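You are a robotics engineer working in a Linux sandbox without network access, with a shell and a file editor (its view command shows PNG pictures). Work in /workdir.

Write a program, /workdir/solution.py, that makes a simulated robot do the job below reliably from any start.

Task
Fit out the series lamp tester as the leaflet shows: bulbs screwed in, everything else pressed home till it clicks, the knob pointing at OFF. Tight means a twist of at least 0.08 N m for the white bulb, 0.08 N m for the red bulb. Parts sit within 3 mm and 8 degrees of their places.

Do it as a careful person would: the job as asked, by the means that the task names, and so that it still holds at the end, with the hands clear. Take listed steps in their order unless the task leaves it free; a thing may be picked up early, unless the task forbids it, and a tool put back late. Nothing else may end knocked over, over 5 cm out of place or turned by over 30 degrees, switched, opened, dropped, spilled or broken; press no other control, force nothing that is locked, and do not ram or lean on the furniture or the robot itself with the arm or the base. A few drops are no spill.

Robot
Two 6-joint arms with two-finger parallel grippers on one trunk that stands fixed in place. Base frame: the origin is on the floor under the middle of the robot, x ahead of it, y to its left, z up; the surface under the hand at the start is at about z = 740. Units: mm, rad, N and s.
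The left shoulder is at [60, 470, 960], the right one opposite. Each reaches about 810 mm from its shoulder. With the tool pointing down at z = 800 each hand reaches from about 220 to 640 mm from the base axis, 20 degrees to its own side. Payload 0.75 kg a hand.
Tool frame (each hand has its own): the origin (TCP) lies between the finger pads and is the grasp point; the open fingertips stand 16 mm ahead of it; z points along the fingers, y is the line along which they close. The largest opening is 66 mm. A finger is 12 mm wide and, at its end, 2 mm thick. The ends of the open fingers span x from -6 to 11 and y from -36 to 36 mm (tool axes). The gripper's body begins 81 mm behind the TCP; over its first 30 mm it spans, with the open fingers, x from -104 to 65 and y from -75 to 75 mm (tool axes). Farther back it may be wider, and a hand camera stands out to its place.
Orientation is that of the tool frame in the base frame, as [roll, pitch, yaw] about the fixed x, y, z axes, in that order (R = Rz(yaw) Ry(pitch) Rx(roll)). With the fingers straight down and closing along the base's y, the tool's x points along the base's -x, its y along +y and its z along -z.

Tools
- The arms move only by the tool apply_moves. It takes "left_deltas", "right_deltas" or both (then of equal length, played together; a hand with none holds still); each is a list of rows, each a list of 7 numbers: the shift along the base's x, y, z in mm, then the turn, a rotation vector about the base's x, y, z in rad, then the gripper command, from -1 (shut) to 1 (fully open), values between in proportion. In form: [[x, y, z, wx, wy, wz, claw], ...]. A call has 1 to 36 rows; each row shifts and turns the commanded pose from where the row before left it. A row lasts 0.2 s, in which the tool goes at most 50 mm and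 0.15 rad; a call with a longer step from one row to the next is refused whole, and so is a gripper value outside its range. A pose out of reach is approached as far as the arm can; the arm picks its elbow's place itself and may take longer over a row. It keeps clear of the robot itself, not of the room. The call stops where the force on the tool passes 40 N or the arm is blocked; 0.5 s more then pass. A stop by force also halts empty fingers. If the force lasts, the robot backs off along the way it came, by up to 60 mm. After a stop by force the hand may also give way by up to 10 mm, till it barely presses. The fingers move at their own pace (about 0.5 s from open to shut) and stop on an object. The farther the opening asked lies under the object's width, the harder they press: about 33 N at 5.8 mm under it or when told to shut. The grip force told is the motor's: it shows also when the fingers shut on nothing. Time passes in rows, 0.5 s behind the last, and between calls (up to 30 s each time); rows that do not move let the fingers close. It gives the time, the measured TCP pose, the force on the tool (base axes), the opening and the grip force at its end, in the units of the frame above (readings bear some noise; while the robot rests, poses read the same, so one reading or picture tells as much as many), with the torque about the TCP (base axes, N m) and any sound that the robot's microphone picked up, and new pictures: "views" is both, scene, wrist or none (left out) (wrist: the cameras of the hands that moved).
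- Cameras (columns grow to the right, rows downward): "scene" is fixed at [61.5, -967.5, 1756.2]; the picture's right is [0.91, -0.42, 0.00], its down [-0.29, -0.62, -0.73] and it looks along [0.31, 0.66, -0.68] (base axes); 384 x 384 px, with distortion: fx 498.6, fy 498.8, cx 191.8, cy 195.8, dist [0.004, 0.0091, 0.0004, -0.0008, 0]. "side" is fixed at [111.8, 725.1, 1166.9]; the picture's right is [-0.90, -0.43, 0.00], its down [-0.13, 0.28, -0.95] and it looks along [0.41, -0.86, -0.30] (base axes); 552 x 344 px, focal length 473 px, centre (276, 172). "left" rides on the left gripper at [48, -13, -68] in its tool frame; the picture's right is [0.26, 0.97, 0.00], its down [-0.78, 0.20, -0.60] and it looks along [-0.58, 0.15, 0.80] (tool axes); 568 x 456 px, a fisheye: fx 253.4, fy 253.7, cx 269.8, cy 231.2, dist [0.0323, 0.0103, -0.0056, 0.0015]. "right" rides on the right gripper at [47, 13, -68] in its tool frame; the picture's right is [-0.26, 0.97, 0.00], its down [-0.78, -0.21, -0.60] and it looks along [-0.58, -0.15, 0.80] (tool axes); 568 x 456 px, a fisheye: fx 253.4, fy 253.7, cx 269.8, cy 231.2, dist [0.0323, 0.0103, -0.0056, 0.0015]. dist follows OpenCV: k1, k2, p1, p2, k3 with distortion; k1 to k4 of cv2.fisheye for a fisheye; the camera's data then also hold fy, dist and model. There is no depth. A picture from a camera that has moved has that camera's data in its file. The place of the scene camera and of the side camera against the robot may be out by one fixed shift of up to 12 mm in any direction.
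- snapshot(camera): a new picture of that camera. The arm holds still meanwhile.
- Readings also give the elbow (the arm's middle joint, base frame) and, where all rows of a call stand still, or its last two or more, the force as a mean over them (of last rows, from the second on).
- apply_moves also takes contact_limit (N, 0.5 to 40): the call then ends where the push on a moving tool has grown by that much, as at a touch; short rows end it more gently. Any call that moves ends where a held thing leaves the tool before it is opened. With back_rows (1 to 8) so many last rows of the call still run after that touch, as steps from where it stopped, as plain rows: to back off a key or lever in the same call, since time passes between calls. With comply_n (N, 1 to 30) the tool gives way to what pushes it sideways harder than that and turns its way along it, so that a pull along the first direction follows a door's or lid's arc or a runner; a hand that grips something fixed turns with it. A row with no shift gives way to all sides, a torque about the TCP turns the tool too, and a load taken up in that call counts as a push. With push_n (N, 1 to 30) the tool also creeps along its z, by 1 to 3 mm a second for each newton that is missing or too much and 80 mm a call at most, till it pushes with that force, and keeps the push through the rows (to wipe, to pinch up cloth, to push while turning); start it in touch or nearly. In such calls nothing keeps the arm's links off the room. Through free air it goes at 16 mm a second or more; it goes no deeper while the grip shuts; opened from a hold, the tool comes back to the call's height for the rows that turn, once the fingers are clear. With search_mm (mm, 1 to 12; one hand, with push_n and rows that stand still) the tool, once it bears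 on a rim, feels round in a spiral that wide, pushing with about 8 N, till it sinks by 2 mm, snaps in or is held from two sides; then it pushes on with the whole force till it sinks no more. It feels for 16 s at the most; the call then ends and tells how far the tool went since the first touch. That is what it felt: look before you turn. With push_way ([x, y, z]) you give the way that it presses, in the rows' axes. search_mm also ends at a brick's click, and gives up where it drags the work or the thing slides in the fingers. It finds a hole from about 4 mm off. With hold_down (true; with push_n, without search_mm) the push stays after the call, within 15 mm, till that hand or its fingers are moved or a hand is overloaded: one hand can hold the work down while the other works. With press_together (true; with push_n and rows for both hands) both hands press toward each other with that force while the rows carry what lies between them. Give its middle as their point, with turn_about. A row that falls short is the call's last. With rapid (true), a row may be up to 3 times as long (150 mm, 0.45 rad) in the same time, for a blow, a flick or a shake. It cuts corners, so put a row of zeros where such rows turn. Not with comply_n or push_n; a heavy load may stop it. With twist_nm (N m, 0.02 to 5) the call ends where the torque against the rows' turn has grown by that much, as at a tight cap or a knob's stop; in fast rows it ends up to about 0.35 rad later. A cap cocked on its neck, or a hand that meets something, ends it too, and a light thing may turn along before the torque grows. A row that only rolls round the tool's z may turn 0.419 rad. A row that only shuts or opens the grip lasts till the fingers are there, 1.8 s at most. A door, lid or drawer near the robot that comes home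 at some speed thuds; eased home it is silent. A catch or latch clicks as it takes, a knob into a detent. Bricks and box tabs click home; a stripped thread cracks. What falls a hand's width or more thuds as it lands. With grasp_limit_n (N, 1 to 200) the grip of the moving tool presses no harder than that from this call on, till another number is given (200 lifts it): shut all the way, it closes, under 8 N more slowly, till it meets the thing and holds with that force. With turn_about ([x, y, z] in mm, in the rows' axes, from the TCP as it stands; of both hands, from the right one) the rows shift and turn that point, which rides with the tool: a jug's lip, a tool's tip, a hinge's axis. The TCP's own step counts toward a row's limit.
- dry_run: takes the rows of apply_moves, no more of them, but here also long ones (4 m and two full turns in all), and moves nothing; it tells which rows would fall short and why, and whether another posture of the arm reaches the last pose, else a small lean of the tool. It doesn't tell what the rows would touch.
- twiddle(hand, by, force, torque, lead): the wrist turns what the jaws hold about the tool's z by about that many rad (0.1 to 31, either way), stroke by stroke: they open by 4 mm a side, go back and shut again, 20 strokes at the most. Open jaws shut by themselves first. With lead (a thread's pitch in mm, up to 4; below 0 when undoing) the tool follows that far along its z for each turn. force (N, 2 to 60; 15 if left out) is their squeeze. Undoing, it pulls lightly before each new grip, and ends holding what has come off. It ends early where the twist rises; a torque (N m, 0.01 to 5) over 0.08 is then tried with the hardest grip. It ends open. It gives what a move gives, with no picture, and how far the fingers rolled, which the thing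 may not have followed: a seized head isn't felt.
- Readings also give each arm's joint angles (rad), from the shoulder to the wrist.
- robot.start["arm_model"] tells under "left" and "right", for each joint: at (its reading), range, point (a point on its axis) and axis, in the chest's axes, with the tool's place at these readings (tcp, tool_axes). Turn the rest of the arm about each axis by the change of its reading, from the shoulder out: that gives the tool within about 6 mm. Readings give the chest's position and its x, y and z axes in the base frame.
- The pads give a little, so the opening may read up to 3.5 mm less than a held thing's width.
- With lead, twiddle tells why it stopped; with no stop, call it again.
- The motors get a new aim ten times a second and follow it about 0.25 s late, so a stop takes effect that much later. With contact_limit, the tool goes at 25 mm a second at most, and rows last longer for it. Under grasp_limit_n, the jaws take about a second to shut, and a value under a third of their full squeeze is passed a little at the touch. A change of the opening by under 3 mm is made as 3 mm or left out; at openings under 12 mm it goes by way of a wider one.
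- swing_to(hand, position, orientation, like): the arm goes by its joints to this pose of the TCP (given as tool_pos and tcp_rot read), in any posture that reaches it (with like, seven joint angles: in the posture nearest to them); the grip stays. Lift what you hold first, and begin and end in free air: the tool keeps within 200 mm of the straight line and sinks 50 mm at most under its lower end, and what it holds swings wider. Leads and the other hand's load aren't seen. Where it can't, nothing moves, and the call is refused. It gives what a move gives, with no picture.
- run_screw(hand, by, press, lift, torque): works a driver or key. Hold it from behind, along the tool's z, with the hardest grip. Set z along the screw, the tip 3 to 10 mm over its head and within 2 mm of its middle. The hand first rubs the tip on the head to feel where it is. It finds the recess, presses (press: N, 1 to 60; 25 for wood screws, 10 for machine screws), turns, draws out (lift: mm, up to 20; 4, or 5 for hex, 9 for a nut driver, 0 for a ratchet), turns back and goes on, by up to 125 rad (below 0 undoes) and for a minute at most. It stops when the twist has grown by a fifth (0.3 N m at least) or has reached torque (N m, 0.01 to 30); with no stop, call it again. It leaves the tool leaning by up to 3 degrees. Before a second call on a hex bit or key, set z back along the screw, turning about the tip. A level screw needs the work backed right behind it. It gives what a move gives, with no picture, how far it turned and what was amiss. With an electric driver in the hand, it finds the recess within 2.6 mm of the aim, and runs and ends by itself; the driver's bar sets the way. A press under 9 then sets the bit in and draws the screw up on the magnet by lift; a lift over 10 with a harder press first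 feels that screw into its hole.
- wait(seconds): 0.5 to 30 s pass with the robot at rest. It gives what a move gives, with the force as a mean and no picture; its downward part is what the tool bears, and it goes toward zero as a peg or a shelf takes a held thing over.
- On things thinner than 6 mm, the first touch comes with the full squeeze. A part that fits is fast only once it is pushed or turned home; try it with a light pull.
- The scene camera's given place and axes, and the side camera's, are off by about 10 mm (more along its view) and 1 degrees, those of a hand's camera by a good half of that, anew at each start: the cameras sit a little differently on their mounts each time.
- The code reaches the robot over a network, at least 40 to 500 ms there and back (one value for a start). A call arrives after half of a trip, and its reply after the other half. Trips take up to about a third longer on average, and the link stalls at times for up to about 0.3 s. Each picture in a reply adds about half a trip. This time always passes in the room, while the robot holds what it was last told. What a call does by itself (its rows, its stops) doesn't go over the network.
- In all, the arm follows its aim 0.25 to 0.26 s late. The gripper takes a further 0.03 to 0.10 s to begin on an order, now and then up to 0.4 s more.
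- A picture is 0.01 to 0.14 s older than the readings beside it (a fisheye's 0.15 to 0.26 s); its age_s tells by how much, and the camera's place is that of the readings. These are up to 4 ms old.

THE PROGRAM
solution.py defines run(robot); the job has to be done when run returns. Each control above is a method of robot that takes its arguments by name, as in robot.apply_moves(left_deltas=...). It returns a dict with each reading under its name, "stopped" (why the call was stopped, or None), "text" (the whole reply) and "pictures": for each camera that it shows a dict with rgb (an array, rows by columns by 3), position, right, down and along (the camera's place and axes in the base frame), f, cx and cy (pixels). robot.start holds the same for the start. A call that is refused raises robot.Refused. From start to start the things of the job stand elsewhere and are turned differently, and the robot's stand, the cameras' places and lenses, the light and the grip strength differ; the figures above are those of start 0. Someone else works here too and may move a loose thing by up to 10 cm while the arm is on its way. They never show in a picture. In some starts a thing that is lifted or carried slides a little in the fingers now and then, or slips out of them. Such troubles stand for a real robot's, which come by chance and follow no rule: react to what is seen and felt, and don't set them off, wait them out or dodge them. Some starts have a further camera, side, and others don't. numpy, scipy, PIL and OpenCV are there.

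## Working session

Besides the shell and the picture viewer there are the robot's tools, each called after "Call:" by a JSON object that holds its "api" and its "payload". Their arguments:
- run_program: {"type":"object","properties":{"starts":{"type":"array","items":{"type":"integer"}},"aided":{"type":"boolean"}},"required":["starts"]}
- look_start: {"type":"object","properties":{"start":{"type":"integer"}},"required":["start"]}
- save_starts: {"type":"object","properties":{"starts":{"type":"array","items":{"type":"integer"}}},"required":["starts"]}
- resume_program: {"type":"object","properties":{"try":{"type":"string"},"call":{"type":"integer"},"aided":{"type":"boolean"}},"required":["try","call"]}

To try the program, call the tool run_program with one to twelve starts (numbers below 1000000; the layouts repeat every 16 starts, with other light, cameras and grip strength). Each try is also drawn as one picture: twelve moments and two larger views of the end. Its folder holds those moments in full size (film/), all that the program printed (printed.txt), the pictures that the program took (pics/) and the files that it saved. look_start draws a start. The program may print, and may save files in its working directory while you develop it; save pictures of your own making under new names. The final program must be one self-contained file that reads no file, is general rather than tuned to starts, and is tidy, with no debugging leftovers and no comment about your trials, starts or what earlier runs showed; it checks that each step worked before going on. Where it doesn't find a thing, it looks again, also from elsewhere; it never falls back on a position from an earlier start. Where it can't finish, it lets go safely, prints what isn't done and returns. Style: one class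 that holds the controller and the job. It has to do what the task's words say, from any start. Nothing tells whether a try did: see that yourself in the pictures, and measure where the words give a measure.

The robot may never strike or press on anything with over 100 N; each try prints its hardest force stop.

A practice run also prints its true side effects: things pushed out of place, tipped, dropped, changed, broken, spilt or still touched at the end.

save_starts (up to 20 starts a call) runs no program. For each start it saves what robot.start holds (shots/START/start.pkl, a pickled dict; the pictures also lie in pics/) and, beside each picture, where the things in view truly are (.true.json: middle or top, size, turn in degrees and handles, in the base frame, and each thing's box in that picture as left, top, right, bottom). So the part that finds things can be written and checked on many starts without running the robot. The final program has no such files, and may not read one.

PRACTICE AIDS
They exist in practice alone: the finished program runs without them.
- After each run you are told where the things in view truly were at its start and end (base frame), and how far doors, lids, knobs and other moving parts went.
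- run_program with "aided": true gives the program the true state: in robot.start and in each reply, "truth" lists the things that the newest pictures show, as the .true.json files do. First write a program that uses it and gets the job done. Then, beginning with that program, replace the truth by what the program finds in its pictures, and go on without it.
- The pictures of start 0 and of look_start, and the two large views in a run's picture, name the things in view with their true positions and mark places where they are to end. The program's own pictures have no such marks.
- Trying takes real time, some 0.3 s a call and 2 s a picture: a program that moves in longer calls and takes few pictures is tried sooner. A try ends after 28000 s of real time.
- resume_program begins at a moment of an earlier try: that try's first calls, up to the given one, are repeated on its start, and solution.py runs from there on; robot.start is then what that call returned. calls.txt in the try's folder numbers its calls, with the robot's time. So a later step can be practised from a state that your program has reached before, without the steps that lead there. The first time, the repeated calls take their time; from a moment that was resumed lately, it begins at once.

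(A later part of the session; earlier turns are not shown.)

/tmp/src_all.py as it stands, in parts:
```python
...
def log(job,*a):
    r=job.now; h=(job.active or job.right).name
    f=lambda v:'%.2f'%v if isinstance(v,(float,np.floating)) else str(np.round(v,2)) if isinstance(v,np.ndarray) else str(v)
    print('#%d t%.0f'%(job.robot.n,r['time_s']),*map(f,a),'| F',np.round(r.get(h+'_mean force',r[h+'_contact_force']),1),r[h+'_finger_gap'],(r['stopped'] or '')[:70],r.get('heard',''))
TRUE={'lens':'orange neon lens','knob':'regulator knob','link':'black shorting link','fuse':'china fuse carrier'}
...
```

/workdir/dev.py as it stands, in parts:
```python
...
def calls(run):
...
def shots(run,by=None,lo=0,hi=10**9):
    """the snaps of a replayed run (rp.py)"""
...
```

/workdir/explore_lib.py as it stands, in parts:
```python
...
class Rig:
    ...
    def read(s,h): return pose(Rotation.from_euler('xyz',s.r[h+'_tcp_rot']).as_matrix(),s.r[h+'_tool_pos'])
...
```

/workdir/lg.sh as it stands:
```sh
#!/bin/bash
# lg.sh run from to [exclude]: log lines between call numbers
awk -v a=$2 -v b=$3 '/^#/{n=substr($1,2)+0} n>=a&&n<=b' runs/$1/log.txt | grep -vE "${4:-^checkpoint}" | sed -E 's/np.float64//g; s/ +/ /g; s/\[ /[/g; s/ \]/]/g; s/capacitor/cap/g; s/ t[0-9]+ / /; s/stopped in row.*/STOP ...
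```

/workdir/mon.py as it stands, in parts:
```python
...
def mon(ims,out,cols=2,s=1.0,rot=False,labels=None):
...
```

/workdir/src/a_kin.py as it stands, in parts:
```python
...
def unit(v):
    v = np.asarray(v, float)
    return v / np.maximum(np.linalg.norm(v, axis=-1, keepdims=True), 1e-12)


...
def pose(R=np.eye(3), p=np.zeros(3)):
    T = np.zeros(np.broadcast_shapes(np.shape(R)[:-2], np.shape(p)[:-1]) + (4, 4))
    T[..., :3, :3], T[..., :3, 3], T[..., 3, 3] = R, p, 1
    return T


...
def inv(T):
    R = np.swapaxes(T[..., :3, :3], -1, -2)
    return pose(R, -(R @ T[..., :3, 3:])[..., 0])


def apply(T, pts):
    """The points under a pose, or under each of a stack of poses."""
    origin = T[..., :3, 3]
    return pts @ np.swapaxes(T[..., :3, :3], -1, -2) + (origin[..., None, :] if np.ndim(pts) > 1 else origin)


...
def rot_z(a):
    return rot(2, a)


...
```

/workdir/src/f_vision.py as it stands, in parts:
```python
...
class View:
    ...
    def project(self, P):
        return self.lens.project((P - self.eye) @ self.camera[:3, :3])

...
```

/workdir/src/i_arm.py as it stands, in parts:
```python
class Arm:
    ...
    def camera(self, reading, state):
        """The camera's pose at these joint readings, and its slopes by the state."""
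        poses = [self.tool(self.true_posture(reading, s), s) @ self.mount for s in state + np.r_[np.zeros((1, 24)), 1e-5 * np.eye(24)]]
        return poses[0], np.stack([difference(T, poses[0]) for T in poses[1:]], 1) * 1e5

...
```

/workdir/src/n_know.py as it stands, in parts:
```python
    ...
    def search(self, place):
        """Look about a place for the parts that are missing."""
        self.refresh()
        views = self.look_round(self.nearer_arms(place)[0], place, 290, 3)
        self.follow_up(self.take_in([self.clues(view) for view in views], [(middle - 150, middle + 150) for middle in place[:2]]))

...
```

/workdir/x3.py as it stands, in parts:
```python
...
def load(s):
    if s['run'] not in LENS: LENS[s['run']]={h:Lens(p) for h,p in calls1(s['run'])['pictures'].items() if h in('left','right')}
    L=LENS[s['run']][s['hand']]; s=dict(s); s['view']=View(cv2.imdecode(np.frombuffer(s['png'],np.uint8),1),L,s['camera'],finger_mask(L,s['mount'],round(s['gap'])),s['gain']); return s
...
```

```bash
cd /workdir; echo 40; ./lg.sh 025_start40 500 560 '^check|inspected|before|at the'; ./lg.sh 025_start40 640 740 '^check|before|at the'; echo 41;  ./lg.sh 025_start41 85 140
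```

```text
40
#500 press with left [0.3 -0.17 -0.94] 0.01 4.00 | F [1.7 -4.4 -2.7] 59.4 
#507 tip on [-0.12 -2.94 5.4] 0.01 | F [-5.1 4.8 3.6] 0.0 
#508 push 10 6 [0.04 -3.07 5.11] 0.01 | F [-5.7 5.2 10.3] 0.0 
#509 push 14 10.00 [0.31 -3.2 4.92] 0.01 | F [-2.3 1.5 15.3] 0.0 
#510 push 18 11.90 [0.49 -3.42 4.91] 0.01 | F [0.9 -1.5 17.7] 0.0 
#511 push 22 15.40 [0.54 -3.35 4.83] 0.01 | F [-2.2 0.9 19.8] 0.0 
#512 rocked [0.69 -3.6 4.73] 0.01 | F [-2.8 2.4 19.] 0.0 
#513 push 26 20.60 [0.75 -3.65 4.62] 0.01 | F [-2. 1.1 23.9] 0.0 
#514 rocked [1.13 -4.16 4.53] 0.02 | F [2.8 -4.1 26.5] 0.0 
#515 push 30 24.60 [1. -4.04 4.43] 0.01 | F [-4.5 4.6 25.8] 0.0 
#516 rocked [1. -4.23 4.43] 0.02 | F [-5.6 5.8 26.3] 0.0 
#517 push 33 31.00 [1.25 -4.54 4.04] 0.02 | F [2. -3.1 35.3] 0.0 
#518 rocked [1.15 -4.44 3.64] 0.02 | F [2.3 -4. 36.7] 0.0 
#520 press with left [0.3 -0.17 -0.94] 0.01 4.00 | F [-3.9 4.5 -1.4] 0.0 
#527 tip on [1.83 -1.84 4.95] 0.01 | F [2.3 -3.1 9.] 0.0 
#528 push 10 6 [1.79 -1.67 4.86] 0.01 | F [-4.6 4.4 9.2] 0.0 
#529 push 14 10.70 [1.88 -1.68 4.66] 0.01 | F [-3.5 2.8 14.3] 0.0 
#530 push 18 14.70 [1.99 -1.77 4.56] 0.01 | F [-2.2 1.2 18.7] 0.0 
#531 push 22 18.20 [2.05 -1.76 4.48] 0.01 | F [-5.6 5.4 20.4] 0.0 
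#532 rocked [2.37 -1.72 4.38] 0.01 | F [0.2 -1.3 24.1] 0.0 
#533 push 26 20.00 [2.39 -1.75 4.28] 0.01 | F [-2.2 2.3 24.4] 0.0 
#534 rocked [2.51 -1.94 4.29] 0.02 | F [1.8 -2.5 26.9] 0.0 
#535 push 30 23.70 [2.51 -1.85 4.19] 0.02 | F [-1.3 1. 27.4] 0.0 
#536 rocked [2.44 -1.86 4.17] 0.01 | F [-0.6 0.3 26.7] 0.0 
#537 push 33 30.50 [2.54 -1.96 4.07] 0.01 | F [-2. 1.9 31.7] 0.0 
#538 rocked [2.57 -1.91 3.99] 0.01 | F [-1.3 1.1 33.5] 0.0 
#540 TROUBLE it doesn't click home | F [0.2 -0.7 -2.1] 0.0 
#546 press with left [0.3 -0.17 -0.94] 0.01 4.88 | F [0.4 -0.5 1.1] 0.0 
#550 tip on [2.13 -0.58 5.04] 0.02 | F [2.6 -1.8 7.2] 0.0 
#551 push 10 6 [2.13 -0.48 4.94] 0.02 | F [-3. 3.6 11.3] 0.0 
#552 push 14 10.00 [2.23 -0.58 4.74] 0.02 | F [-0.8 1.1 15.3] 0.0 
#553 push 18 12.60 [2.15 -0.51 4.73] 0.02 | F [-0.8 1. 16.6] 0.0 
#554 push 22 19.10 [2.26 -0.54 4.55] 0.02 | F [-2. 2.2 23.] 0.0 
#555 rocked [2.17 -0.78 4.34] 0.02 | F [-2.2 1.3 25.7] 0.0 
#556 push 26 20.10 [2.17 -0.78 4.34] 0.02 | F [-1.4 1.5 25.9] 0.0 
#557 rocked [2.1 -0.7 4.45] 0.02 | F [-4.3 5.1 23.3] 0.0 
#558 push 30 27.20 [2.3 -0.8 4.15] 0.02 | F [-1.2 1.1 32.1] 0.0 
#559 rocked [2.46 -0.76 4.06] 0.02 | F [-1.9 1.8 32.1] 0.0 
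#560 push 33 28.20 [2.64 -0.89 3.95] 0.02 | F [4. -4.3 35.4] 0.0 
#641 touch [0.06 0.75 9.25] | F [-3.4 1. 2.6] 23.3 
#642 push 7 3 [0.18 -0.28 0.68] 0.01 | F [-0.4 1. 6.] 23.3 
#643 push 11 8.30 [0.26 -0.29 0.58] 0.01 | F [-3.1 1.7 11.2] 23.3 
#644 push 15 12.70 [0.41 -0.6 0.33] 0.02 | F [-1.5 0.8 15.6] 23.3 
#645 eased [-0.11 0.14 0.88] | F [-0.9 -0.6 -0.7] 23.3 
#647 press with left [0. 0. -1.] 0.00 3.00 | F [-0.8 0.2 -1.9] 49.3 
#652 tip on [0.06 0.03 -0.07] 0.00 | F [1.2 -0.8 3.4] 0.0 
#653 push 10 6 [0.36 -0.11 -0.28] 0.00 | F [-1.3 1. 10.] 0.0 
#654 push 14 9.10 [0.28 -0.04 -0.36] 0.01 | F [-1.6 1.2 13.9] 0.0 
#655 push 18 15.30 [0.49 -0.08 -0.57] 0.01 | F [-2.4 1.6 19.2] 0.0 
#656 push 22 17.90 [0.71 -0.3 -0.35] 0.01 | F [-6.6 5.3 21.3] 0.0 
#657 rocked [0.79 -0.28 -0.47] 0.01 | F [1.9 -2.4 22.9] 0.0 
#658 push 26 21.30 [0.76 -0.33 -0.48] 0.00 | F [2.7 -2.7 25.8] 0.0 
#659 rocked [0.76 -0.3 -0.47] 0.00 | F [-5.6 3.6 23.7] 0.0 
#660 push 30 27.10 [0.86 -0.4 -0.67] 0.00 | F [-3.4 2.3 31.] 0.0 
#661 rocked [0.73 -0.25 -0.56] 0.01 | F [-5.4 3.4 27.] 0.0 
#662 push 33 33.00 [0.73 0.29 0.15] 0.01 | F [0.9 -0.4 37.1] 0.0 STOP
#664 press with left [0. 0. -1.] 0.00 3.00 | F [-3.7 4.2 -0.3] 0.0 
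#671 tip on [-0.99 0.53 0.38] 0.01 | F [-3.6 3.9 -0.8] 0.0 
#672 push 10 6 [-0.26 0.19 -0.12] 0.00 | F [1. -0.4 8.9] 0.0 
#673 push 14 9.60 [-0.46 0.39 -0.22] 0.00 | F [-2.7 1.8 9.9] 0.0 
#674 push 18 18.40 [-0.22 0.29 -0.42] 0.00 | F [1.1 -0.6 19.5] 0.0 
#675 push 22 20.80 [-0.11 0.25 -0.53] 0.00 | F [2.3 -1.9 23.9] 0.0 
#676 rocked [-0.28 0.36 -0.5] 0.01 | F [-3.4 2.2 20.8] 0.0 
#677 push 26 26.70 [0.13 -0.08 -0.61] 0.00 | F [4.5 -3.5 31.9] 0.0 
#678 rocked [0.14 -0.15 -0.7] 0.01 | F [2.6 -2. 32.9] 0.0 
#679 push 30 27.70 [-0.07 0.01 -0.61] 0.01 | F [-3.4 2.9 28.3] 0.0 
#680 rocked [0.02 -0.02 -0.59] 0.01 | F [-0.5 0.1 30.2] 0.0 
#681 push 33 29.60 [0.23 -0.19 -0.71] 0.01 | F [4.5 -3.5 35.4] 0.0 
#682 rocked [0.03 -0.09 -0.61] 0.01 | F [-2.2 1.2 31.6] 0.0 
#688 confirm [0.11 50.23 178.87 0.] 0.57 0.64 (err [0. 1. -1.] tilt 180/180) | F [3.5 -6.2 -2.] 0.0 
#690 confirm [0.12 50.29 178.84 0.] 0.60 0.70 (err [0. 1. -1.] tilt 180/180) | F [2.4 -4.1 -1.5] 0.0 
#693 confirm [0.13 50.26 178.74 0.] 0.57 0.66 (err [0. 1. -1.] tilt 180/180) | F [-4.5 1. 1.2] 0.0 
#693 TROUBLE it doesn't sit in its place | F [-4.5 1. 1.2] 0.0 
#697 inspected [('yellow cap', 0.48)] (err [0. 1. -2.] tilt 180/180) | F [0.1 -0.2 -2.1] 0.0 
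#697 plan yellow cap 2.40 left [0.8 -0.33 -0.5] [False, False] | F [0.1 -0.2 -2.1] 0.0 
#705 gap 23.80 25 | F [0.3 -1. 1.6] 23.8 
#707 in hand [0.76 0.26 0.17 -0.02 0.03 -0.03] 0.53 (err [0. 0. -2.] tilt 178/178) | F [2.1 -1.9 -3.3] 23.8 
#709 in hand [-0.06 -0.03 0.04 0. 0. 0.] 0.55 (err [2. 2. -0.] tilt 91/91) | F [1. -0.4 1.] 23.5 
#711 set down [-190. 220. 12.35] [0.24 -0.24 -0.76] | F [-2.4 3.5 6.8] 23.5 
#718 inspected [('yellow cap', 0.85)] (err [1. 1. -1.] tilt 90/90) | F [-3.5 1.4 0.5] 48.4 
#718 plan yellow cap 1.34 left [-0.51 -0.07 -0.86] [True] | F [-3.5 1.4 0.5] 48.4 
#725 gap 23.30 25 | F [-3.6 2. 2.] 23.3 
#727 in hand [-0.3 -0.31 0.19 0. 0. 0.] 0.00 (err [1. 1. -1.] tilt 90/90) | F [3.4 -2.3 -2.4] 23.3 
#730 in hand [0.17 -0.16 -0.13 0. 0. 0.] 0.52 (err [0. 0. -1.] tilt 0/1) | F [-0. -0.2 1.] 23.3 
#732 in hand [0.15 0.03 -0.32 -0. -0. -0.] 0.52 (err [1. 1. -1.] tilt 0/0) | F [0.6 -0.4 1.4] 23.3 
#733 touch [-0.61 -0.12 11.73] | F [-2.5 0.6 3.7] 23.3 
#734 wiggled [0.14 -0.77 10.07] | F [0.1 -0.2 2.8] 23.3 
#735 push 7 3 [0.28 -0.09 5.41] 0.01 | F [-4.8 3.2 8.9] 23.3 
#736 push 11 5.00 [0.51 -0.05 4.94] 0.01 | F [-4.8 3.7 11.3] 23.3 
#737 push 15 9.20 [0.53 -0.27 4.26] 0.01 | F [-2.7 2.6 13.7] 23.3 
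#738 eased [0.27 -0.93 4.56] | F [-0.9 0.3 -0.2] 23.3 
#740 press with left [0. 0. -1.] 0.00 4.55 | F [3.6 -1.5 -3.6] 49.5 
41
#85 gap 16.90 18 | F [-3.3 -1.7 1.5] 16.9 
#87 in hand [-0.16 -0.17 -0.15 -0. 0. -0.] 0.65 (err [-1. -3. -1.] tilt 0/0) | F [-0.2 -0.4 -2.5] 16.9 
#89 in hand [0.03 -0.04 -0.01 -0. -0. -0.] 0.64 (err [1. -2. -1.] tilt 0/1) | F [-5.8 -6. 0.5] 16.9 
#91 in hand [1.81 -0.11 -5.22 0. -0.09 0.] 0.61 (err [0. -2. 4.] tilt 5/0) | F [0.8 0.8 1.5] 16.9 
#94 touch [4.94 -0.05 13.06] | F [-2.9 -5.3 10.8] 16.8 
#95 wiggled [5.99 1.54 11.92] | F [2.4 0.4 7.4] 16.6 
#96 wiggled [5.33 2.13 10.86] | F [2. -0.4 7.4] 16.6 
#97 wiggled [2.54 0.66 6.84] | F [-0.2 -2.8 7.2] 16.6 
#100 in hand [-0.4 0.14 -3.65 0. -0.3 0.] 0.56 (err [-2. -4. 6.] tilt 17/24) | F [15.2 12.7 -5.8] 16.6 
#103 touch [0.22 -0.92 7.44] | F [-13.2 -14.2 12.1] 16.6 
#104 wiggled [2.36 0.96 7.46] | F [-3.2 -5.3 5.] 16.6 
#105 wiggled [1.66 0.72 6.77] | F [-9.5 -10.4 8.8] 16.5 
#106 wiggled [2.02 1.52 5.96] | F [-5.8 -6.9 6.5] 16.5 
#107 TROUBLE it didn't find its socket | F [-7.5 -8.9 4.1] 16.5 
#111 in hand [2.41 -0.23 -4.86 0. 0.2 0.] 0.63 (err [-4. 3. 9.] tilt 41/64) | F [0. 0.4 1.8] 16.5 
#113 set down [-200. -160. 11.17] [1.93 2.62 5.45] | F [-4.1 -3.8 14.4] 16.5 
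#120 inspected [('lens', 0.78)] (err [0. 1. -1.] tilt 90/90) | F [-3.6 -2.2 0.7] 26.5 
#120 plan lens 1.63 right [0.71 -0.02 -0.7] [True] | F [-3.6 -2.2 0.7] 26.5 
#122 before the grip [-0.07 0.12 0.25 -0. 0. 0.] 0.74 0.79 0.61 | F [0.6 0.8 0.9] 30.5 
#124 at the grip [-1.03 -1.03 -0.98] 0.01 | F [-1.2 -2.4 2.2] 30.5 
#125 gap 16.60 18 | F [-1. -2.4 2.] 16.6 
#127 in hand [-0.53 -1.02 -0.88 -0. 0.02 -0.] 0.59 (err [0. 1. -1.] tilt 89/90) | F [1.6 2. -2.8] 16.6 
#129 in hand [0.05 -0.1 0.02 -0. 0. -0.] 0.63 (err [1. 0. -1.] tilt 0/1) | F [-3.1 -3.4 1.2] 16.6 
#131 in hand [0.08 -0.08 -0.23 -0. -0.01 -0.] 0.58 (err [-1. 0. -1.] tilt 1/1) | F [-1.3 -0.8 1.3] 16.6 
#132 touch [3.32 0.2 8.78] | F [0.5 1.4 3.6] 16.6 
#133 wiggled [0.07 0.73 6.33] | F [-0.8 0.3 2.9] 16.6 
#134 wiggled [-0.98 0.87 2.26] | F [-0.4 0.4 1.2] 16.6 
#135 push 7 3 [0.04 0.1 0.78] 0.00 | F [-2.4 -1.8 4.8] 16.6 
#136 push 11 7.90 [0.14 0.11 0.58] 0.01 | F [-2.8 -1.5 9.8] 16.6 
#137 push 15 12.20 [0.16 0.22 0.3] 0.01 | F [-1.7 -1.3 15.] 16.6 
#138 eased [-0.96 0.68 -0.21] | F [-2.2 -0.1 -0.8] 16.5 snap
```

```bash
cd /workdir; echo 40; ./lg.sh 025_start40 455 500 '^check|before|at the'; ./lg.sh 025_start40 560 640 '^check|before|at the|rocked'; echo 41;  ./lg.sh 025_start41 310 365 '^check|before|at the|rocked';  ./lg.sh 025_start41 590 640 '^check|before|at the|rocked'; echo 42;  ./lg.sh 025_start42 490 530 '^check|before|at the|rocked'
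```

```text
40
#459 inspected [('green cap', 0.51)] (err [0. 0. -1.] tilt 91/90) | F [-5.9 4. 0.2] 66.0 
#459 plan green cap 1.28 left [-0.01 0.28 -0.96] [True] | F [-5.9 4. 0.2] 66.0 
#461 TROUBLE it is no longer where it was | F [0.3 0.1 1.2] 48.0 
#479 inspected [('green cap', 0.57)] (err [0. 0. -1.] tilt 90/90) | F [-2.6 4.1 0.8] 48.0 
#479 plan green cap 1.28 left [-0.45 0.22 -0.87] [True] | F [-2.6 4.1 0.8] 48.0 
#485 gap 33.20 35 | F [1.8 -2.1 -0.7] 33.2 
#487 in hand [0.06 0.11 0.58 -0. -0.01 -0.01] 0.00 (err [-1. 1. -1.] tilt 90/90) | F [-0.1 0.4 -3.] 33.2 
#489 in hand [0.22 -0.03 -0.2 0. 0. 0.01] 0.60 (err [0. 0. -1.] tilt 0/0) | F [-2.2 3. 1.4] 33.2 
#491 in hand [0.12 0.01 -0.22 -0. -0. -0.] 0.57 (err [-1. 0. -0.] tilt 0/0) | F [0.5 -0.9 0.7] 33.2 
#493 touch [0.5 -0.48 11.45] | F [-2.5 2.7 3.9] 33.2 
#494 wiggled [0.81 -1.22 9.48] | F [0.4 -0.4 2.2] 33.2 
#495 push 7 3 [0.44 -0.2 4.49] 0.01 | F [-9.7 9.4 11.9] 33.2 
#496 push 11 4 [0.39 -0.13 4.36] 0.01 | F [-8.4 9.1 11.3] 33.2 
#497 push 15 7.40 [0.49 -0.44 3.63] 0.02 | F [-7.3 6.2 14.2] 33.4 
#498 eased [1.09 -1.51 4.] | F [-4.9 4. 1.1] 33.4 
#500 press with left [0.3 -0.17 -0.94] 0.01 4.00 | F [1.7 -4.4 -2.7] 59.4 
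#560 push 33 28.20 [2.64 -0.89 3.95] 0.02 | F [4. -4.3 35.4] 0.0 
#563 press with left [0.3 -0.17 -0.94] 0.01 4.88 | F [1.1 -0.6 -2.2] 0.0 
#568 tip on [-0.06 -2.21 5.4] 0.01 | F [2.4 -2.3 7.2] 0.0 
#569 push 10 6 [0.1 -2.48 5.22] 0.01 | F [0.2 -0.6 10.3] 0.0 
#570 push 14 8.60 [0.15 -2.52 5.12] 0.01 | F [-1.7 2.2 13.6] 0.0 
#571 push 18 13.50 [0.18 -2.6 4.93] 0.01 | F [-0.8 0.2 17.8] 0.0 
#572 push 22 17.10 [0.28 -3. 4.73] 0.01 | F [2.6 -2.8 23.1] 0.0 
#574 push 26 21.30 [-0.26 -3.03 4.64] 0.01 | F [-3.7 3.5 22.3] 0.0 
#576 push 30 25.90 [-2.72 0.96 -0.65] 0.01 | F [-0.6 0.1 27.9] 0.0 snap
#582 confirm [0.17 0.5 0.52 0.] 0.32 0.52 (err [-0. -0. -0.] tilt 1/0) | F [6.8 -4.2 -1.1] 0.0 
== blue cap [-45. 75.] MB 281 cpu 70
#586 inspected [('blue cap', 0.71)] (err [1. 1. -1.] tilt 90/90) | F [2.8 -4.7 -1.9] 0.0 
#586 plan blue cap 1.33 left [-0.25 -0.09 -0.96] [True] | F [2.8 -4.7 -1.9] 0.0 
#592 gap 28.40 30 | F [-0.6 0.9 2.6] 28.4 
#594 in hand [-0.55 -0.11 -0.1 0. 0.01 -0.] 0.00 (err [1. 1. -0.] tilt 91/90) | F [1.1 -0.9 -2.6] 28.4 
#596 in hand [-0.08 0.07 0.18 -0. -0.01 0.] 0.50 (err [0. 0. -1.] tilt 0/1) | F [0.2 -0.5 1.1] 28.2 
#598 in hand [-0.01 0.03 -0.02 0. 0.01 -0.] 0.44 (err [1. 1. -1.] tilt 0/0) | F [-2.1 3.1 2.] 28.2 
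#601 touch [0.17 -0.33 11.1] | F [-2.6 1.8 3.7] 28.2 
#602 wiggled [0.43 -0.18 6.49] | F [0.4 0.4 1.8] 28.4 
#603 push 7 3 [1.04 -0.53 4.67] 0.02 | F [-11. 10.1 13.5] 28.4 
#604 push 11 4 [0.68 -0.54 3.85] 0.02 | F [-8.4 7.1 12.6] 28.4 
#605 push 15 7.00 [1.12 -0.65 3.47] 0.02 | F [-8.2 6.9 15.] 28.4 
#606 eased [1.55 -0.74 3.81] | F [-8.6 8.1 3.4] 28.4 
#608 press with left [0.17 -0.04 -0.98] 0.03 3.80 | F [2.6 -4. -3.4] 54.3 
#614 tip on [1.88 -3.15 3.91] 0.01 | F [-2.7 2.1 2.1] 0.0 
#615 push 10 6 [2.75 -3.97 3.58] 0.02 | F [3. -2.5 11.4] 0.0 
#616 push 14 8.90 [2.31 -3.42 3.39] 0.02 | F [3.1 -2.8 13.4] 0.0 
#617 push 18 13.50 [1.19 -3.47 -0.79] 0.01 | F [2.7 -2.5 14.6] 0.0 snap
#623 confirm [0.24 -0.21 0.72 0.] 0.53 0.62 (err [0. 1. -1.] tilt 1/0) | F [0.2 -1. 1.5] 0.0 
== yellow cap [-45. 125.] MB 281 cpu 73
#627 inspected [('yellow cap', 0.48)] (err [1. 0. 0.] tilt 91/90) | F [5.5 -1.5 -1.3] 0.0 
#627 plan yellow cap 1.29 left [0.65 -0.3 -0.7] [True] | F [5.5 -1.5 -1.3] 0.0 
#633 gap 23.30 25 | F [-3.3 1.4 3.6] 23.3 
#635 in hand [0.7 0.31 0.65 0. 0.01 -0.] 0.63 (err [1. 1. 0.] tilt 91/90) | F [2.2 -1.4 -3.5] 23.3 
#637 in hand [0.22 0.05 -0.04 -0. -0. 0.] 0.49 (err [0. 1. -0.] tilt 0/180) | F [-5.9 2.1 0.8] 23.3 
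#639 in hand [0.24 -0.09 -0.16 -0. 0. 0.] 0.45 (err [0. 1. 0.] tilt 0/180) | F [0.6 -0.7 1.1] 23.3 
41
#310 push 30 26.30 [1.68 -0.27 -0.6] 0.01 | F [0.5 1.6 30.6] 0.0 
#312 push 33 30.20 [1.75 -0.12 -0.56] 0.01 | F [-5.1 -4.6 34.9] 0.0 
#315 press with right [0.59 0.16 -0.79] 0.03 3.00 | F [-0.2 0.6 -2.3] 0.0 
#319 tip on [-0.12 1.34 0.96] 0.00 | F [-1.2 -0.3 1.9] 0.0 
#320 push 10 6 [0.39 1.46 0.27] 0.00 | F [-0.1 0.7 9.5] 0.0 
#321 push 14 10.20 [0.43 1.47 0.19] 0.01 | F [-1.1 -0. 12.9] 0.0 
#322 push 18 15.60 [0.47 1.62 -0.02] 0.01 | F [0.3 1.3 18.7] 0.0 
#323 push 22 18.20 [0.4 1.64 -0.04] 0.01 | F [-0.8 -0.5 20.] 0.0 
#325 push 26 23.20 [0.39 1.79 -0.22] 0.01 | F [-1.9 -0.8 26.2] 0.0 
#327 push 30 27.80 [0.37 1.78 -0.25] 0.01 | F [-0.6 -0.5 29.] 0.0 
#329 push 33 31.40 [0.53 1.71 -0.52] 0.01 | F [2.2 3.1 34.4] 0.0 
#336 confirm [21.62 22.69 89.87 0.14] 0.51 0.27 (err [-0. 0. -1.] tilt 90/90) | F [1.4 0.4 1.4] 0.0 
#338 confirm [21.63 22.69 89.45 0.15] 0.50 0.32 (err [-0. 0. -1.] tilt 90/90) | F [5.9 2.2 -2.1] 0.0 
#340 confirm [21.66 22.71 89.46 0.15] 0.49 0.29 (err [-1. 0. -1.] tilt 90/90) | F [-4.4 -5.3 0.3] 0.0 
#340 TROUBLE it doesn't sit in its place | F [-4.4 -5.3 0.3] 0.0 
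#346 inspected [('fuse', 0.14), ('white bulb', 0.0)] (err [-1. 0. -1.] tilt 89/90) | F [5.6 2.8 -2.3] 0.0 
#348 inspected [('fuse', 0.22), ('white bulb', 0.0)] (err [-1. 0. -1.] tilt 89/90) | F [0.4 0.5 1.7] 0.0 
#348 plan fuse 3.89 right [0.48 0.26 -0.84] skew [False, False] | F [0.4 0.5 1.7] 0.0 
#354 gap 21.10 22 | F [-4.6 -4.1 1.3] 21.1 
#356 in hand [-1.8 0.06 -1.59 -0. 0.1 -0.] 0.62 (err [-0. 0. -2.] tilt 77/78) | F [7.3 6.6 -1.7] 21.1 
#359 in hand [1.69 -0.22 1.28 0. -0.12 -0.01] 0.55 (err [-2. 0. -1.] tilt 90/90) | F [0.4 0.7 0.9] 20.9 
#361 set down [-190. -220. 10.9] [0.06 0.1 -0.28] | F [-2.7 -1.8 7.1] 20.9 
#590 push 18 13.90 [0.02 0.81 -0.07] 0.01 | F [-2.1 2. 16.6] 0.0 
#591 push 22 19.90 [0.02 0.91 -0.07] 0.01 | F [-0.8 1.2 22.8] 0.0 
#593 push 26 24.30 [0.04 1.01 -0.04] 0.01 | F [-2.2 2.2 26.2] 0.0 
#595 push 30 27.20 [0.16 0.98 -0.21] 0.01 | F [0.8 -0.4 32.1] 0.0 
#597 push 33 28.50 [0.05 0.98 -0.01] 0.01 | F [-1.4 2. 31.] 0.0 
#600 press with left [0.17 0. -0.98] 0.00 3.00 | F [0. -0.1 -1.9] 0.0 
#604 tip on [0.29 0.01 1.31] 0.00 | F [0.8 -0.5 1.2] 0.0 
#605 push 10 6 [-0.07 0.53 0.01] 0.00 | F [-2.8 1.7 7.8] 0.0 
#606 push 14 12.30 [0.27 0.35 -0.21] 0.00 | F [-0.5 -0.8 16.1] 0.0 
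#607 push 18 13.70 [0.31 0.41 -0.26] 0.01 | F [0.7 -1.5 18.2] 0.0 
#608 push 22 17.50 [0.27 0.51 -0.15] 0.01 | F [-3.3 2.6 19.9] 0.0 
#610 push 26 21.60 [0.37 0.53 -0.16] 0.01 | F [-1.9 1.1 25.3] 0.0 
#612 push 30 25.10 [0.54 0.54 -0.29] 0.01 | F [0.8 -1.1 30.2] 0.0 
#614 push 33 31.00 [0.51 0.6 -0.26] 0.01 | F [0.1 -0.4 34.5] 0.0 
#621 confirm [0.49 50.23 178.87 0.] 0.51 0.51 (err [1. -0. -1.] tilt 180/180) | F [-8.8 2.7 0.7] 0.0 
#623 confirm [0.57 50.59 178.81 0.] 0.52 0.64 (err [1. -0. -1.] tilt 180/180) | F [0. -0.3 1.2] 0.0 
#625 confirm [0.56 50.77 178.85 0.] 0.56 0.70 (err [1. -0. -1.] tilt 180/180) | F [1.6 -4. -2.7] 0.0 
#625 TROUBLE it doesn't sit in its place | F [1.6 -4. -2.7] 0.0 
#629 inspected [('yellow cap', 0.71)] (err [1. -0. -1.] tilt 180/180) | F [-0.5 0.4 -2.1] 0.0 
#629 plan yellow cap 2.39 left [0.83 -0.25 -0.49] [False, False] | F [-0.5 0.4 -2.1] 0.0 
#634 gap 23.40 25 | F [-2.7 2.4 1.6] 23.4 
#636 in hand [-0.12 0.19 0.17 -0.01 -0. -0.02] 0.54 (err [1. -1. -1.] tilt 178/178) | F [2.5 -2.9 -3.2] 23.4 
#638 in hand [-0.95 0.11 0.88 0.01 0.01 0.01] 0.47 (err [1. -0. -1.] tilt 90/90) | F [0.8 -0.5 1.3] 23.3 
#640 set down [-190. 220. 12.35] [-0.15 -1.14 -0.59] | F [-1.1 1.3 4.5] 23.3 
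42
#490 press with left [-0. -0.5 -0.87] 0.02 3.00 | F [-1.7 1.8 -2.1] 0.0 
#495 tip on [0.7 0.08 0.55] 0.00 | F [2.3 -2.1 3.7] 0.0 
#496 push 10 6 [0.99 -0.18 0.18] 0.01 | F [1.1 0.1 12.] 0.0 
#497 push 14 7.10 [0.94 -0.08 0.2] 0.01 | F [1.5 -0.7 12.2] 0.0 
#498 push 18 11.70 [1.18 -0.21 -0.26] 0.01 | F [-0.7 2.3 16.6] 0.0 
#499 push 22 16.50 [1.16 -0.21 -0.36] 0.01 | F [-3. 4.2 20.3] 0.0 
#501 push 26 20.40 [1.28 -0.17 -0.38] 0.01 | F [-1.7 2.1 23.8] 0.0 
#503 push 30 23.90 [1.42 -0.37 -0.56] 0.01 | F [3.8 -3.3 30.2] 0.0 
#505 push 33 29.10 [1.45 -0.34 -0.55] 0.01 | F [-5.9 7.5 30.9] 0.0 
#512 confirm [0.72 49.68 178.99 0.] 0.49 0.58 (err [0. 0. -2.] tilt 180/180) | F [0.3 -1.4 1.1] 0.0 
#514 confirm [0.87 49.93 178.75 0.] 0.53 0.65 (err [0. 0. -1.] tilt 180/180) | F [0.4 -1.2 1.4] 0.0 
#516 confirm [0.73 49.76 178.85 0.] 0.53 0.63 (err [0. 0. -2.] tilt 180/180) | F [-3.9 4.3 -0.1] 0.0 
#516 TROUBLE it doesn't sit in its place | F [-3.9 4.3 -0.1] 0.0 
#521 inspected [('green cap', 0.43)] (err [0. 0. -1.] tilt 179/180) | F [-7.3 -3. 0.8] 0.0 
#521 plan green cap 2.40 right [0.69 -0.15 -0.7] [False, False] | F [-7.3 -3. 0.8] 0.0 
```

```bash
cd /workdir; sleep 240; cat /tmp/rp1.txt /tmp/rp2.txt; pgrep -af rp.py; cat y3.py; cat mon.py
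```

```text
025_start43 723
025_start35 895
from dev import *
ims=[]
for s in shots('024_start32',None,75,100):
    if 'inspect' in s['by']:
        v=s['view']; P=[p for p in s['parts'] if p[0]=='lens'][0]; T=P[1]
        u,w=v.project(T[:3,3]); im=cv2.getRectSubPix(np.clip(v.image/64,0,255).astype(np.uint8)[...,::-1],(60,60),(float(u),float(w)))
        ims.append(cv2.resize(im,None,fx=5,fy=5,interpolation=cv2.INTER_CUBIC)); print(s['n'],s['by'],v.eye-T[:3,3])
cv2.imwrite('v/a.png',np.hstack(ims))
import cv2,numpy as np,sys
def mon(ims,out,cols=2,s=1.0,rot=False,labels=None):
    o=[]
    for i,im in enumerate(ims):
        lab=labels[i] if labels else None
        if isinstance(im,str): lab=lab or im.split('/')[-1]; im=cv2.imread(im)
        if rot: im=im[::-1,::-1]
        im=cv2.resize(np.ascontiguousarray(im),None,fx=s,fy=s,interpolation=cv2.INTER_CUBIC if s>=1 else cv2.INTER_AREA)
        if lab: cv2.putText(im,str(lab),(3,14),0,0.5,(0,255,255),1)
        o.append(im)
    H=max(i.shape[0] for i in o);W=max(i.shape[1] for i in o)
    o=[cv2.copyMakeBorder(i,0,H-i.shape[0],0,W-i.shape[1],0) for i in o]
    while len(o)%cols: o.append(o[0]*0)
    cv2.imwrite(out,np.vstack([np.hstack(o[i:i+cols]) for i in range(0,len(o),cols)]))
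if __name__=='__main__':
    mon(sys.argv[3:],'v/a.png',int(sys.argv[1]),float(sys.argv[2]),True)
```

```bash
cd /workdir; cat > z1.py <<'EOF'
"""press stats"""
import re,glob,sys
for f in sorted(glob.glob('runs/02[4-9]_*/log.txt')+glob.glob('runs/0[3-9]*/log.txt')):
    kind=None;cur=None;out=[]
    for l in open(f):
        if l.startswith('=='): kind=l.split('[')[0][3:].strip().replace(' capacitor','')
        m=re.search(r'press with (\w+) \[([^\]]*)\]',l)
        if m: cur=dict(kind=kind,z=float(m.group(2).split()[2]),n=l.split()[0],f=None,snap=False); out.append(cur)
        if 'touch' in l: cur=dict(kind=kind,z=0,n=l.split()[0],f=None,snap=False,grip=True); out.append(cur)
        m=re.search(r' push (\d+) ',l)
        if m and cur: cur['f']=int(m.group(1))
        if 'snap' in l and cur: cur['snap']=True
    print(f[5:-8],' '.join('%s:%s%s%s'%(c['kind'][:3],'g' if c.get('grip') else '',c['f'],'' if c['snap'] else 'x') for c in out if c['f'] and (c['snap'] or not c.get('grip'))))
EOF
python3 z1.py
```

```text
024_start32 len:g15 kno:18 lin:18 lin:18 lin:22 fus:18 fus:14 gre:g15 blu:18 yel:18
024_start33 len:14 kno:18 lin:18 lin:18 lin:14 fus:18 fus:14x fus:14x fus:18 gre:18 blu:18 yel:18
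024_start37 len:g15 kno:22 lin:18 lin:18 lin:22 fus:18 fus:18 gre:22 blu:g15 yel:18
024_start39 len:18 kno:33x kno:33x kno:g15 lin:18 lin:g15 lin:22 fus:18 fus:18 gre:18 blu:18 yel:14
025_start34 len:18 kno:18 lin:g15 lin:33x lin:33x lin:10x lin:18 fus:18 fus:18 gre:26 blu:18 yel:18
025_start35 len:18 kno:g15 lin:18 lin:18 lin:g15 fus:22 fus:10x fus:22 gre:18 blu:18 yel:10x yel:10
025_start36 len:g15 kno:18 lin:18 lin:18 lin:18 fus:18 fus:18 gre:30 blu:14 yel:14
025_start38 len:g15 kno:18 lin:18 lin:18 lin:18 fus:18 fus:18 gre:33 blu:14 yel:18
025_start40 len:14 kno:18 lin:14 lin:18 lin:18 fus:18 fus:18 gre:33x gre:33x gre:33x gre:30 blu:18 yel:33x yel:33x yel:18
025_start41 len:g15 kno:g15 lin:18 lin:18 lin:g15 fus:33x fus:33x fus:18 fus:18 gre:22 blu:22 yel:33x yel:33x yel:14
025_start42 len:g15 kno:22 lin:22 lin:18 lin:18 fus:18 fus:18 gre:33x gre:33x gre:22 blu:14 yel:18
025_start43 len:g15 kno:g15 lin:18 lin:18 lin:18 fus:18 fus:33x fus:33x
```

```bash
cd /workdir; for r in 024_start33 024_start37 024_start39 025_start34 025_start35 025_start36 025_start38 025_start41; do echo $r; awk '/^== green/{f=1} /^== blue/{f=0} f' runs/$r/log.txt | grep -E "press with|tip on|snap|eased|push 1[58]" | sed -E 's/ +/ /g; s/\[ /[/g; s/ \]/]/g; s/ t[0-9]+ / /' | cut -c1-120; done
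```

```text
024_start33
#604 push 15 10.80 [0.19 -0.51 3.26] 0.02 | F [-2.3 2.6 14.3] 33.2 
#605 eased [0.02 0.91 4.66] | F [-5.8 2.3 0.3] 33.2 
#607 press with left [0. 0. -1.] 0.00 4.65 | F [5.3 -2.3 -2.2] 59.2 
#613 tip on [1.56 -1.48 5.93] 0.01 | F [2.5 -3.1 10.6] 0.0 
#616 push 18 11.00 [-2.18 -2.94 -0.09] 0.01 | F [-1. -0.6 14.1] 0.0 snap
024_start37
#562 push 15 6.90 [0.12 -0.49 3.96] 0.01 | F [-11. 13.1 15.6] 33.2 
#563 eased [1.03 -0.61 4.18] | F [-7.6 6.7 2.4] 33.2 
#565 press with left [-0. -0.5 -0.87] 0.02 4.18 | F [-0.3 0.5 -3.1] 59.2 
#571 tip on [1.81 0.3 5.32] 0.01 | F [2.6 -1.1 6.6] 0.0 
#574 push 18 13.20 [2.17 0.07 4.89] 0.01 | F [3.5 -2.7 18.1] 0.0 
#576 rocked [1.03 2.91 0.92] 0.01 | F [1.8 -2.4 0.8] 0.0 stopped in row 6 (left hand): the force on the tool passed its 
024_start39
#481 push 15 11.20 [0.14 -0.2 2.58] 0.01 | F [-0.1 0.9 14.8] 33.4 
#482 eased [0.7 -0.28 3.] | F [2.1 -2.6 -2.5] 33.4 
#484 press with left [0.17 -0.3 -0.94] 0.01 3.00 | F [2. -3.4 -3.5] 59.3 
#488 tip on [1.89 -2.31 5.41] 0.02 | F [4.4 -5.2 6.9] 0.0 
#491 push 18 14.20 [0.93 -1.23 1.01] 0.01 | F [0.4 -1.1 15.6] 0.0 snap
025_start34
#597 push 15 6.00 [0.51 -1.32 7.63] 0.01 | F [-6.2 7.5 15.4] 33.4 
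#598 eased [0.63 -2.12 8.02] | F [2.4 -2.1 2.4] 33.4 
#600 press with left [-0. -0.5 -0.87] 0.02 8.01 | F [0.3 0.1 -2.2] 59.4 
#607 tip on [0.86 -1.58 4.88] 0.01 | F [1.1 -0.5 5.] 0.0 
#610 push 18 14.40 [1.41 -1.81 4.5] 0.01 | F [-3.5 4.2 18.] 0.0 
#614 rocked [1.92 0.27 0.94] 0.02 | F [-2.5 3.1 0.5] 0.0 stopped in row 7 (left hand): the force on the tool passed its 
025_start35
#578 push 15 6.30 [0.39 -0.08 4.38] 0.01 | F [-5.1 5.3 13.1] 33.6 
#579 eased [0.81 -0.24 4.62] | F [-1. 1.7 -1.2] 33.6 
#581 press with left [0. 0. -1.] 0.00 4.62 | F [1.7 -2.6 -3.] 58.6 
#585 tip on [0.32 -0.07 5.7] 0.01 | F [-4.4 3.1 5.6] 0.0 
#588 push 18 12.20 [-2.26 -2. -0.06] 0.01 | F [-2.4 -0.3 15.1] 0.0 snap
025_start36
#409 push 15 6.90 [0.81 -0. 3.64] 0.01 | F [-2.1 2.6 12.] 33.5 
#410 eased [0.4 -1.13 3.75] | F [1.2 -0.3 0.7] 33.5 
#412 press with left [0.34 0. -0.94] 0.01 3.75 | F [2. -3.1 -3.2] 58.5 
#417 tip on [2.42 -2.49 6.24] 0.01 | F [-4.2 3.6 4.] 0.0 
#420 push 18 11.20 [3.01 -3.03 5.57] 0.02 | F [-2.4 2.4 15.8] 0.0 
#426 rocked [-0.42 -3.63 1.41] 0.01 | F [3.3 -2.2 0.5] 0.0 stopped in row 7 (left hand): the force on the tool passed it
025_start38
#424 push 15 10.00 [0.39 0.22 3.72] 0.01 | F [-1.9 2.5 14.5] 33.2 
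#425 eased [0.45 -0.91 3.82] | F [2.3 -1.3 -0.5] 33.2 
#427 press with left [0.13 -0.48 -0.87] 0.02 3.81 | F [-0.8 0.2 -2.6] 59.1 
#432 tip on [-0.72 -2.57 5.78] 0.01 | F [0.2 -1.5 3.8] 0.0 
#435 push 18 12.00 [-0.43 -2.72 5.34] 0.01 | F [-1.9 2.1 17.8] 0.0 
#443 rocked [-2.66 -0.39 0.28] 0.02 | F [-4.6 5.1 35.4] 0.0 snap
025_start41
#503 push 15 6.70 [1.4 0.56 7.31] 0.02 | F [-7.5 -7.8 16.4] 33.2 
#504 eased [1.77 1.43 7.44] | F [-3.3 -2.1 1.7] 33.2 
#506 press with right [0.48 0.13 -0.87] 0.02 7.43 | F [0.9 1.4 -2.3] 59.2 
#511 tip on [1.93 1.18 6.] 0.01 | F [0.7 2.1 4.1] 0.0 
#514 push 18 14.10 [2.01 1.55 5.63] 0.01 | F [0.2 0.1 17.6] 0.0 
#516 rocked [0.11 -0.38 1.19] 0.01 | F [-3.2 -5.4 21.7] 0.0 snap
```

```bash
cd /workdir; sleep 200; cat /tmp/rp1.txt /tmp/rp2.txt; pgrep -af rp.py; cat > z2.py <<'EOF'
import pickle,sys,numpy as np,re
for run in sys.argv[1:]:
    L=open(f'runs/{run}/log.txt').read().split('\n'); kind=None; ns={}
    for l in L:
        if l.startswith('=='): kind=l.split('[')[0][3:].strip()
        if 'press with' in l: ns[int(l.split()[0][1:])]=kind
    f=open(f'runs/{run}/calls.pkl','rb'); n=-1; out=[]; pend=None
    while 1:
        try: e=pickle.load(f)
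        except EOFError: break
        if e[0]=='note': continue
        n+=1
        if n in ns: pend=ns[n]
        if pend and e[0]=='snapshot' and e[2].get('truth'):
            if 'cap' in pend:
                t=[t for t in e[2]['truth'] if t['name']==pend.replace(' cap',' test cap')]; b=[t for t in e[2]['truth'] if t['name']=='series lamp tester']
                if t and b: out.append('%s#%d %s t%d'%(pend[0],n,(np.array(t[0]['centre'])-[*b[0]['centre'][:2],815]-{'g':(-45,20,0),'b':(-45,75,0),'y':(-45,125,0)}[pend[0]]).astype(int).tolist(),t[0]['tilt']))
            pend=None
    print(run,*out)
EOF
python3 z2.py 024_start3{3,7,9} 025_start{34,35,36,38,40,41,42}
```

```text
025_start43 723
025_start35 895
025_start41 991
025_start42 1004
025_start34 2049
025_start40 1033
025_start38 839
024_start33 g#609 [2, 1, 6] t5 b#659 [-2, 0, 6] t5 y#697 [1, 0, 5] t1
024_start37 g#567 [0, -1, 4] t4 y#688 [0, -1, 4] t1
024_start39 g#486 [-1, 1, 5] t4 b#522 [0, 0, 4] t1 y#560 [0, 0, 4] t1
025_start34 g#602 [0, -2, 4] t4 b#652 [-2, 0, 4] t3 y#694 [0, -1, 4] t0
025_start35 g#583 [1, 1, 5] t4 b#621 [-2, -1, 5] t4 y#667 [22, -14, -4] t63 y#704 [1, -1, 4] t1
025_start36 g#414 [2, 0, 5] t4 b#465 [0, -1, 4] t3 y#501 [0, 0, 4] t0
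025_start38 g#429 [1, -1, 4] t4 b#479 [0, 0, 4] t0 y#516 [0, -1, 4] t0
025_start40 g#502 [1, -2, 5] t4 g#522 [1, -2, 4] t7 g#546 [1, -2, 4] t7 g#565 [1, -2, 5] t6 b#611 [0, 0, 4] t1 y#649 [-1, -1, 0] t180 y#666 [-1, -1, 0] t180 y#743 [0, -1, 4] t0
025_start41 g#508 [2, 1, 4] t4 b#548 [0, 2, 4] t4 y#585 [-1, 0, 0] t180 y#602 [-1, 0, 0] t180 y#670 [-1, 0, 4] t0
025_start42 g#472 [0, 0, 0] t180 g#492 [0, -1, 0] t180 g#573 [0, 1, 5] t4 b#617 [1, 0, 4] t1 y#659 [0, -1, 4] t0
```

```bash
cd /workdir; grep -hE "inspected" runs/025_start41/log.txt | awk '{n=substr($1,2)+0} (n>240&&n<300)||(n>555&&n<575)' | cut -c1-110;  grep -hE "inspected" runs/025_start42/log.txt | awk '{n=substr($1,2)+0} (n>440&&n<460)' | cut -c1-110; cat > z3.py <<'EOF'
from dev import *
def crop(v,P,r=45,s=3):
    u,w=v.project(np.array(P,float)); im=cv2.getRectSubPix(np.clip(v.image/64,0,255).astype(np.uint8)[...,::-1],(2*r,2*r),(float(u),float(w)))
    return cv2.resize(im,None,fx=s,fy=s,interpolation=cv2.INTER_CUBIC)
def truth_in_bench(s,name):
    b=s['tester']; B=pose(rot_z(np.radians(b['yaw']+90)),[*b['centre'][:2],740.]); name=TRUE.get(name,name.replace(' cap',' test cap'))
    return [(apply(inv(B),np.array(t['centre'],float)),t) for t in s['truth'] if t['name']==name]
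if __name__=='__main__':
    ims=[];lab=[]
    for a in sys.argv[1:]:
        run,name,lo,hi=a.split(',')
        for s in shots(run if '_' in run else '025_start'+run,None,int(lo),int(hi)):
            v=s['view']; c=[p for n,p,_ in s['parts'] if n.startswith(name)]
            T=max(c,key=lambda T:unit(T[:3,3]-v.eye)@v.camera[:3,2]-np.linalg.norm(T[:3,3]-v.eye)/300)
            ims.append(crop(v,T[:3,3],60,2)); lab.append('%s#%d %s %.2f'%(run[-2:],s['n'],s['by'][1][:5],unit(v.eye-T[:3,3])@T[:3,2]))
    mon(ims,'v/a.png',6,labels=lab)
EOF
```

```text
#250 t557 inspected [('link', 0.46)] (err [-1.  1. -1.] tilt 86/86) | F [ 4.5  2.9 -2. ] 0.0  
#277 t618 inspected [('fuse', 0.98), ('white bulb', 0.02)] (err [ 1.  6. -7.] tilt 1/90) | F [0.6 0.5 1.4] 56.
#564 t1226 inspected [('yellow capacitor', 0.85)] (err [ 1.  0. -2.] tilt 90/90) | F [ 0.4 -0.8  1.3] 0.0  
#451 t896 inspected [('green capacitor', 0.69)] (err [-1.  0.  0.] tilt 91/90) | F [ 3.5 -1.4 -1.1] 65.5  
```

```bash
cd /workdir; python3 z3.py 40,yellow,624,629 41,yellow,560,566 42,green,447,453 40,fuse,337,342 41,fuse,273,279 43,fuse,432,438
```

```text
(no output)
```

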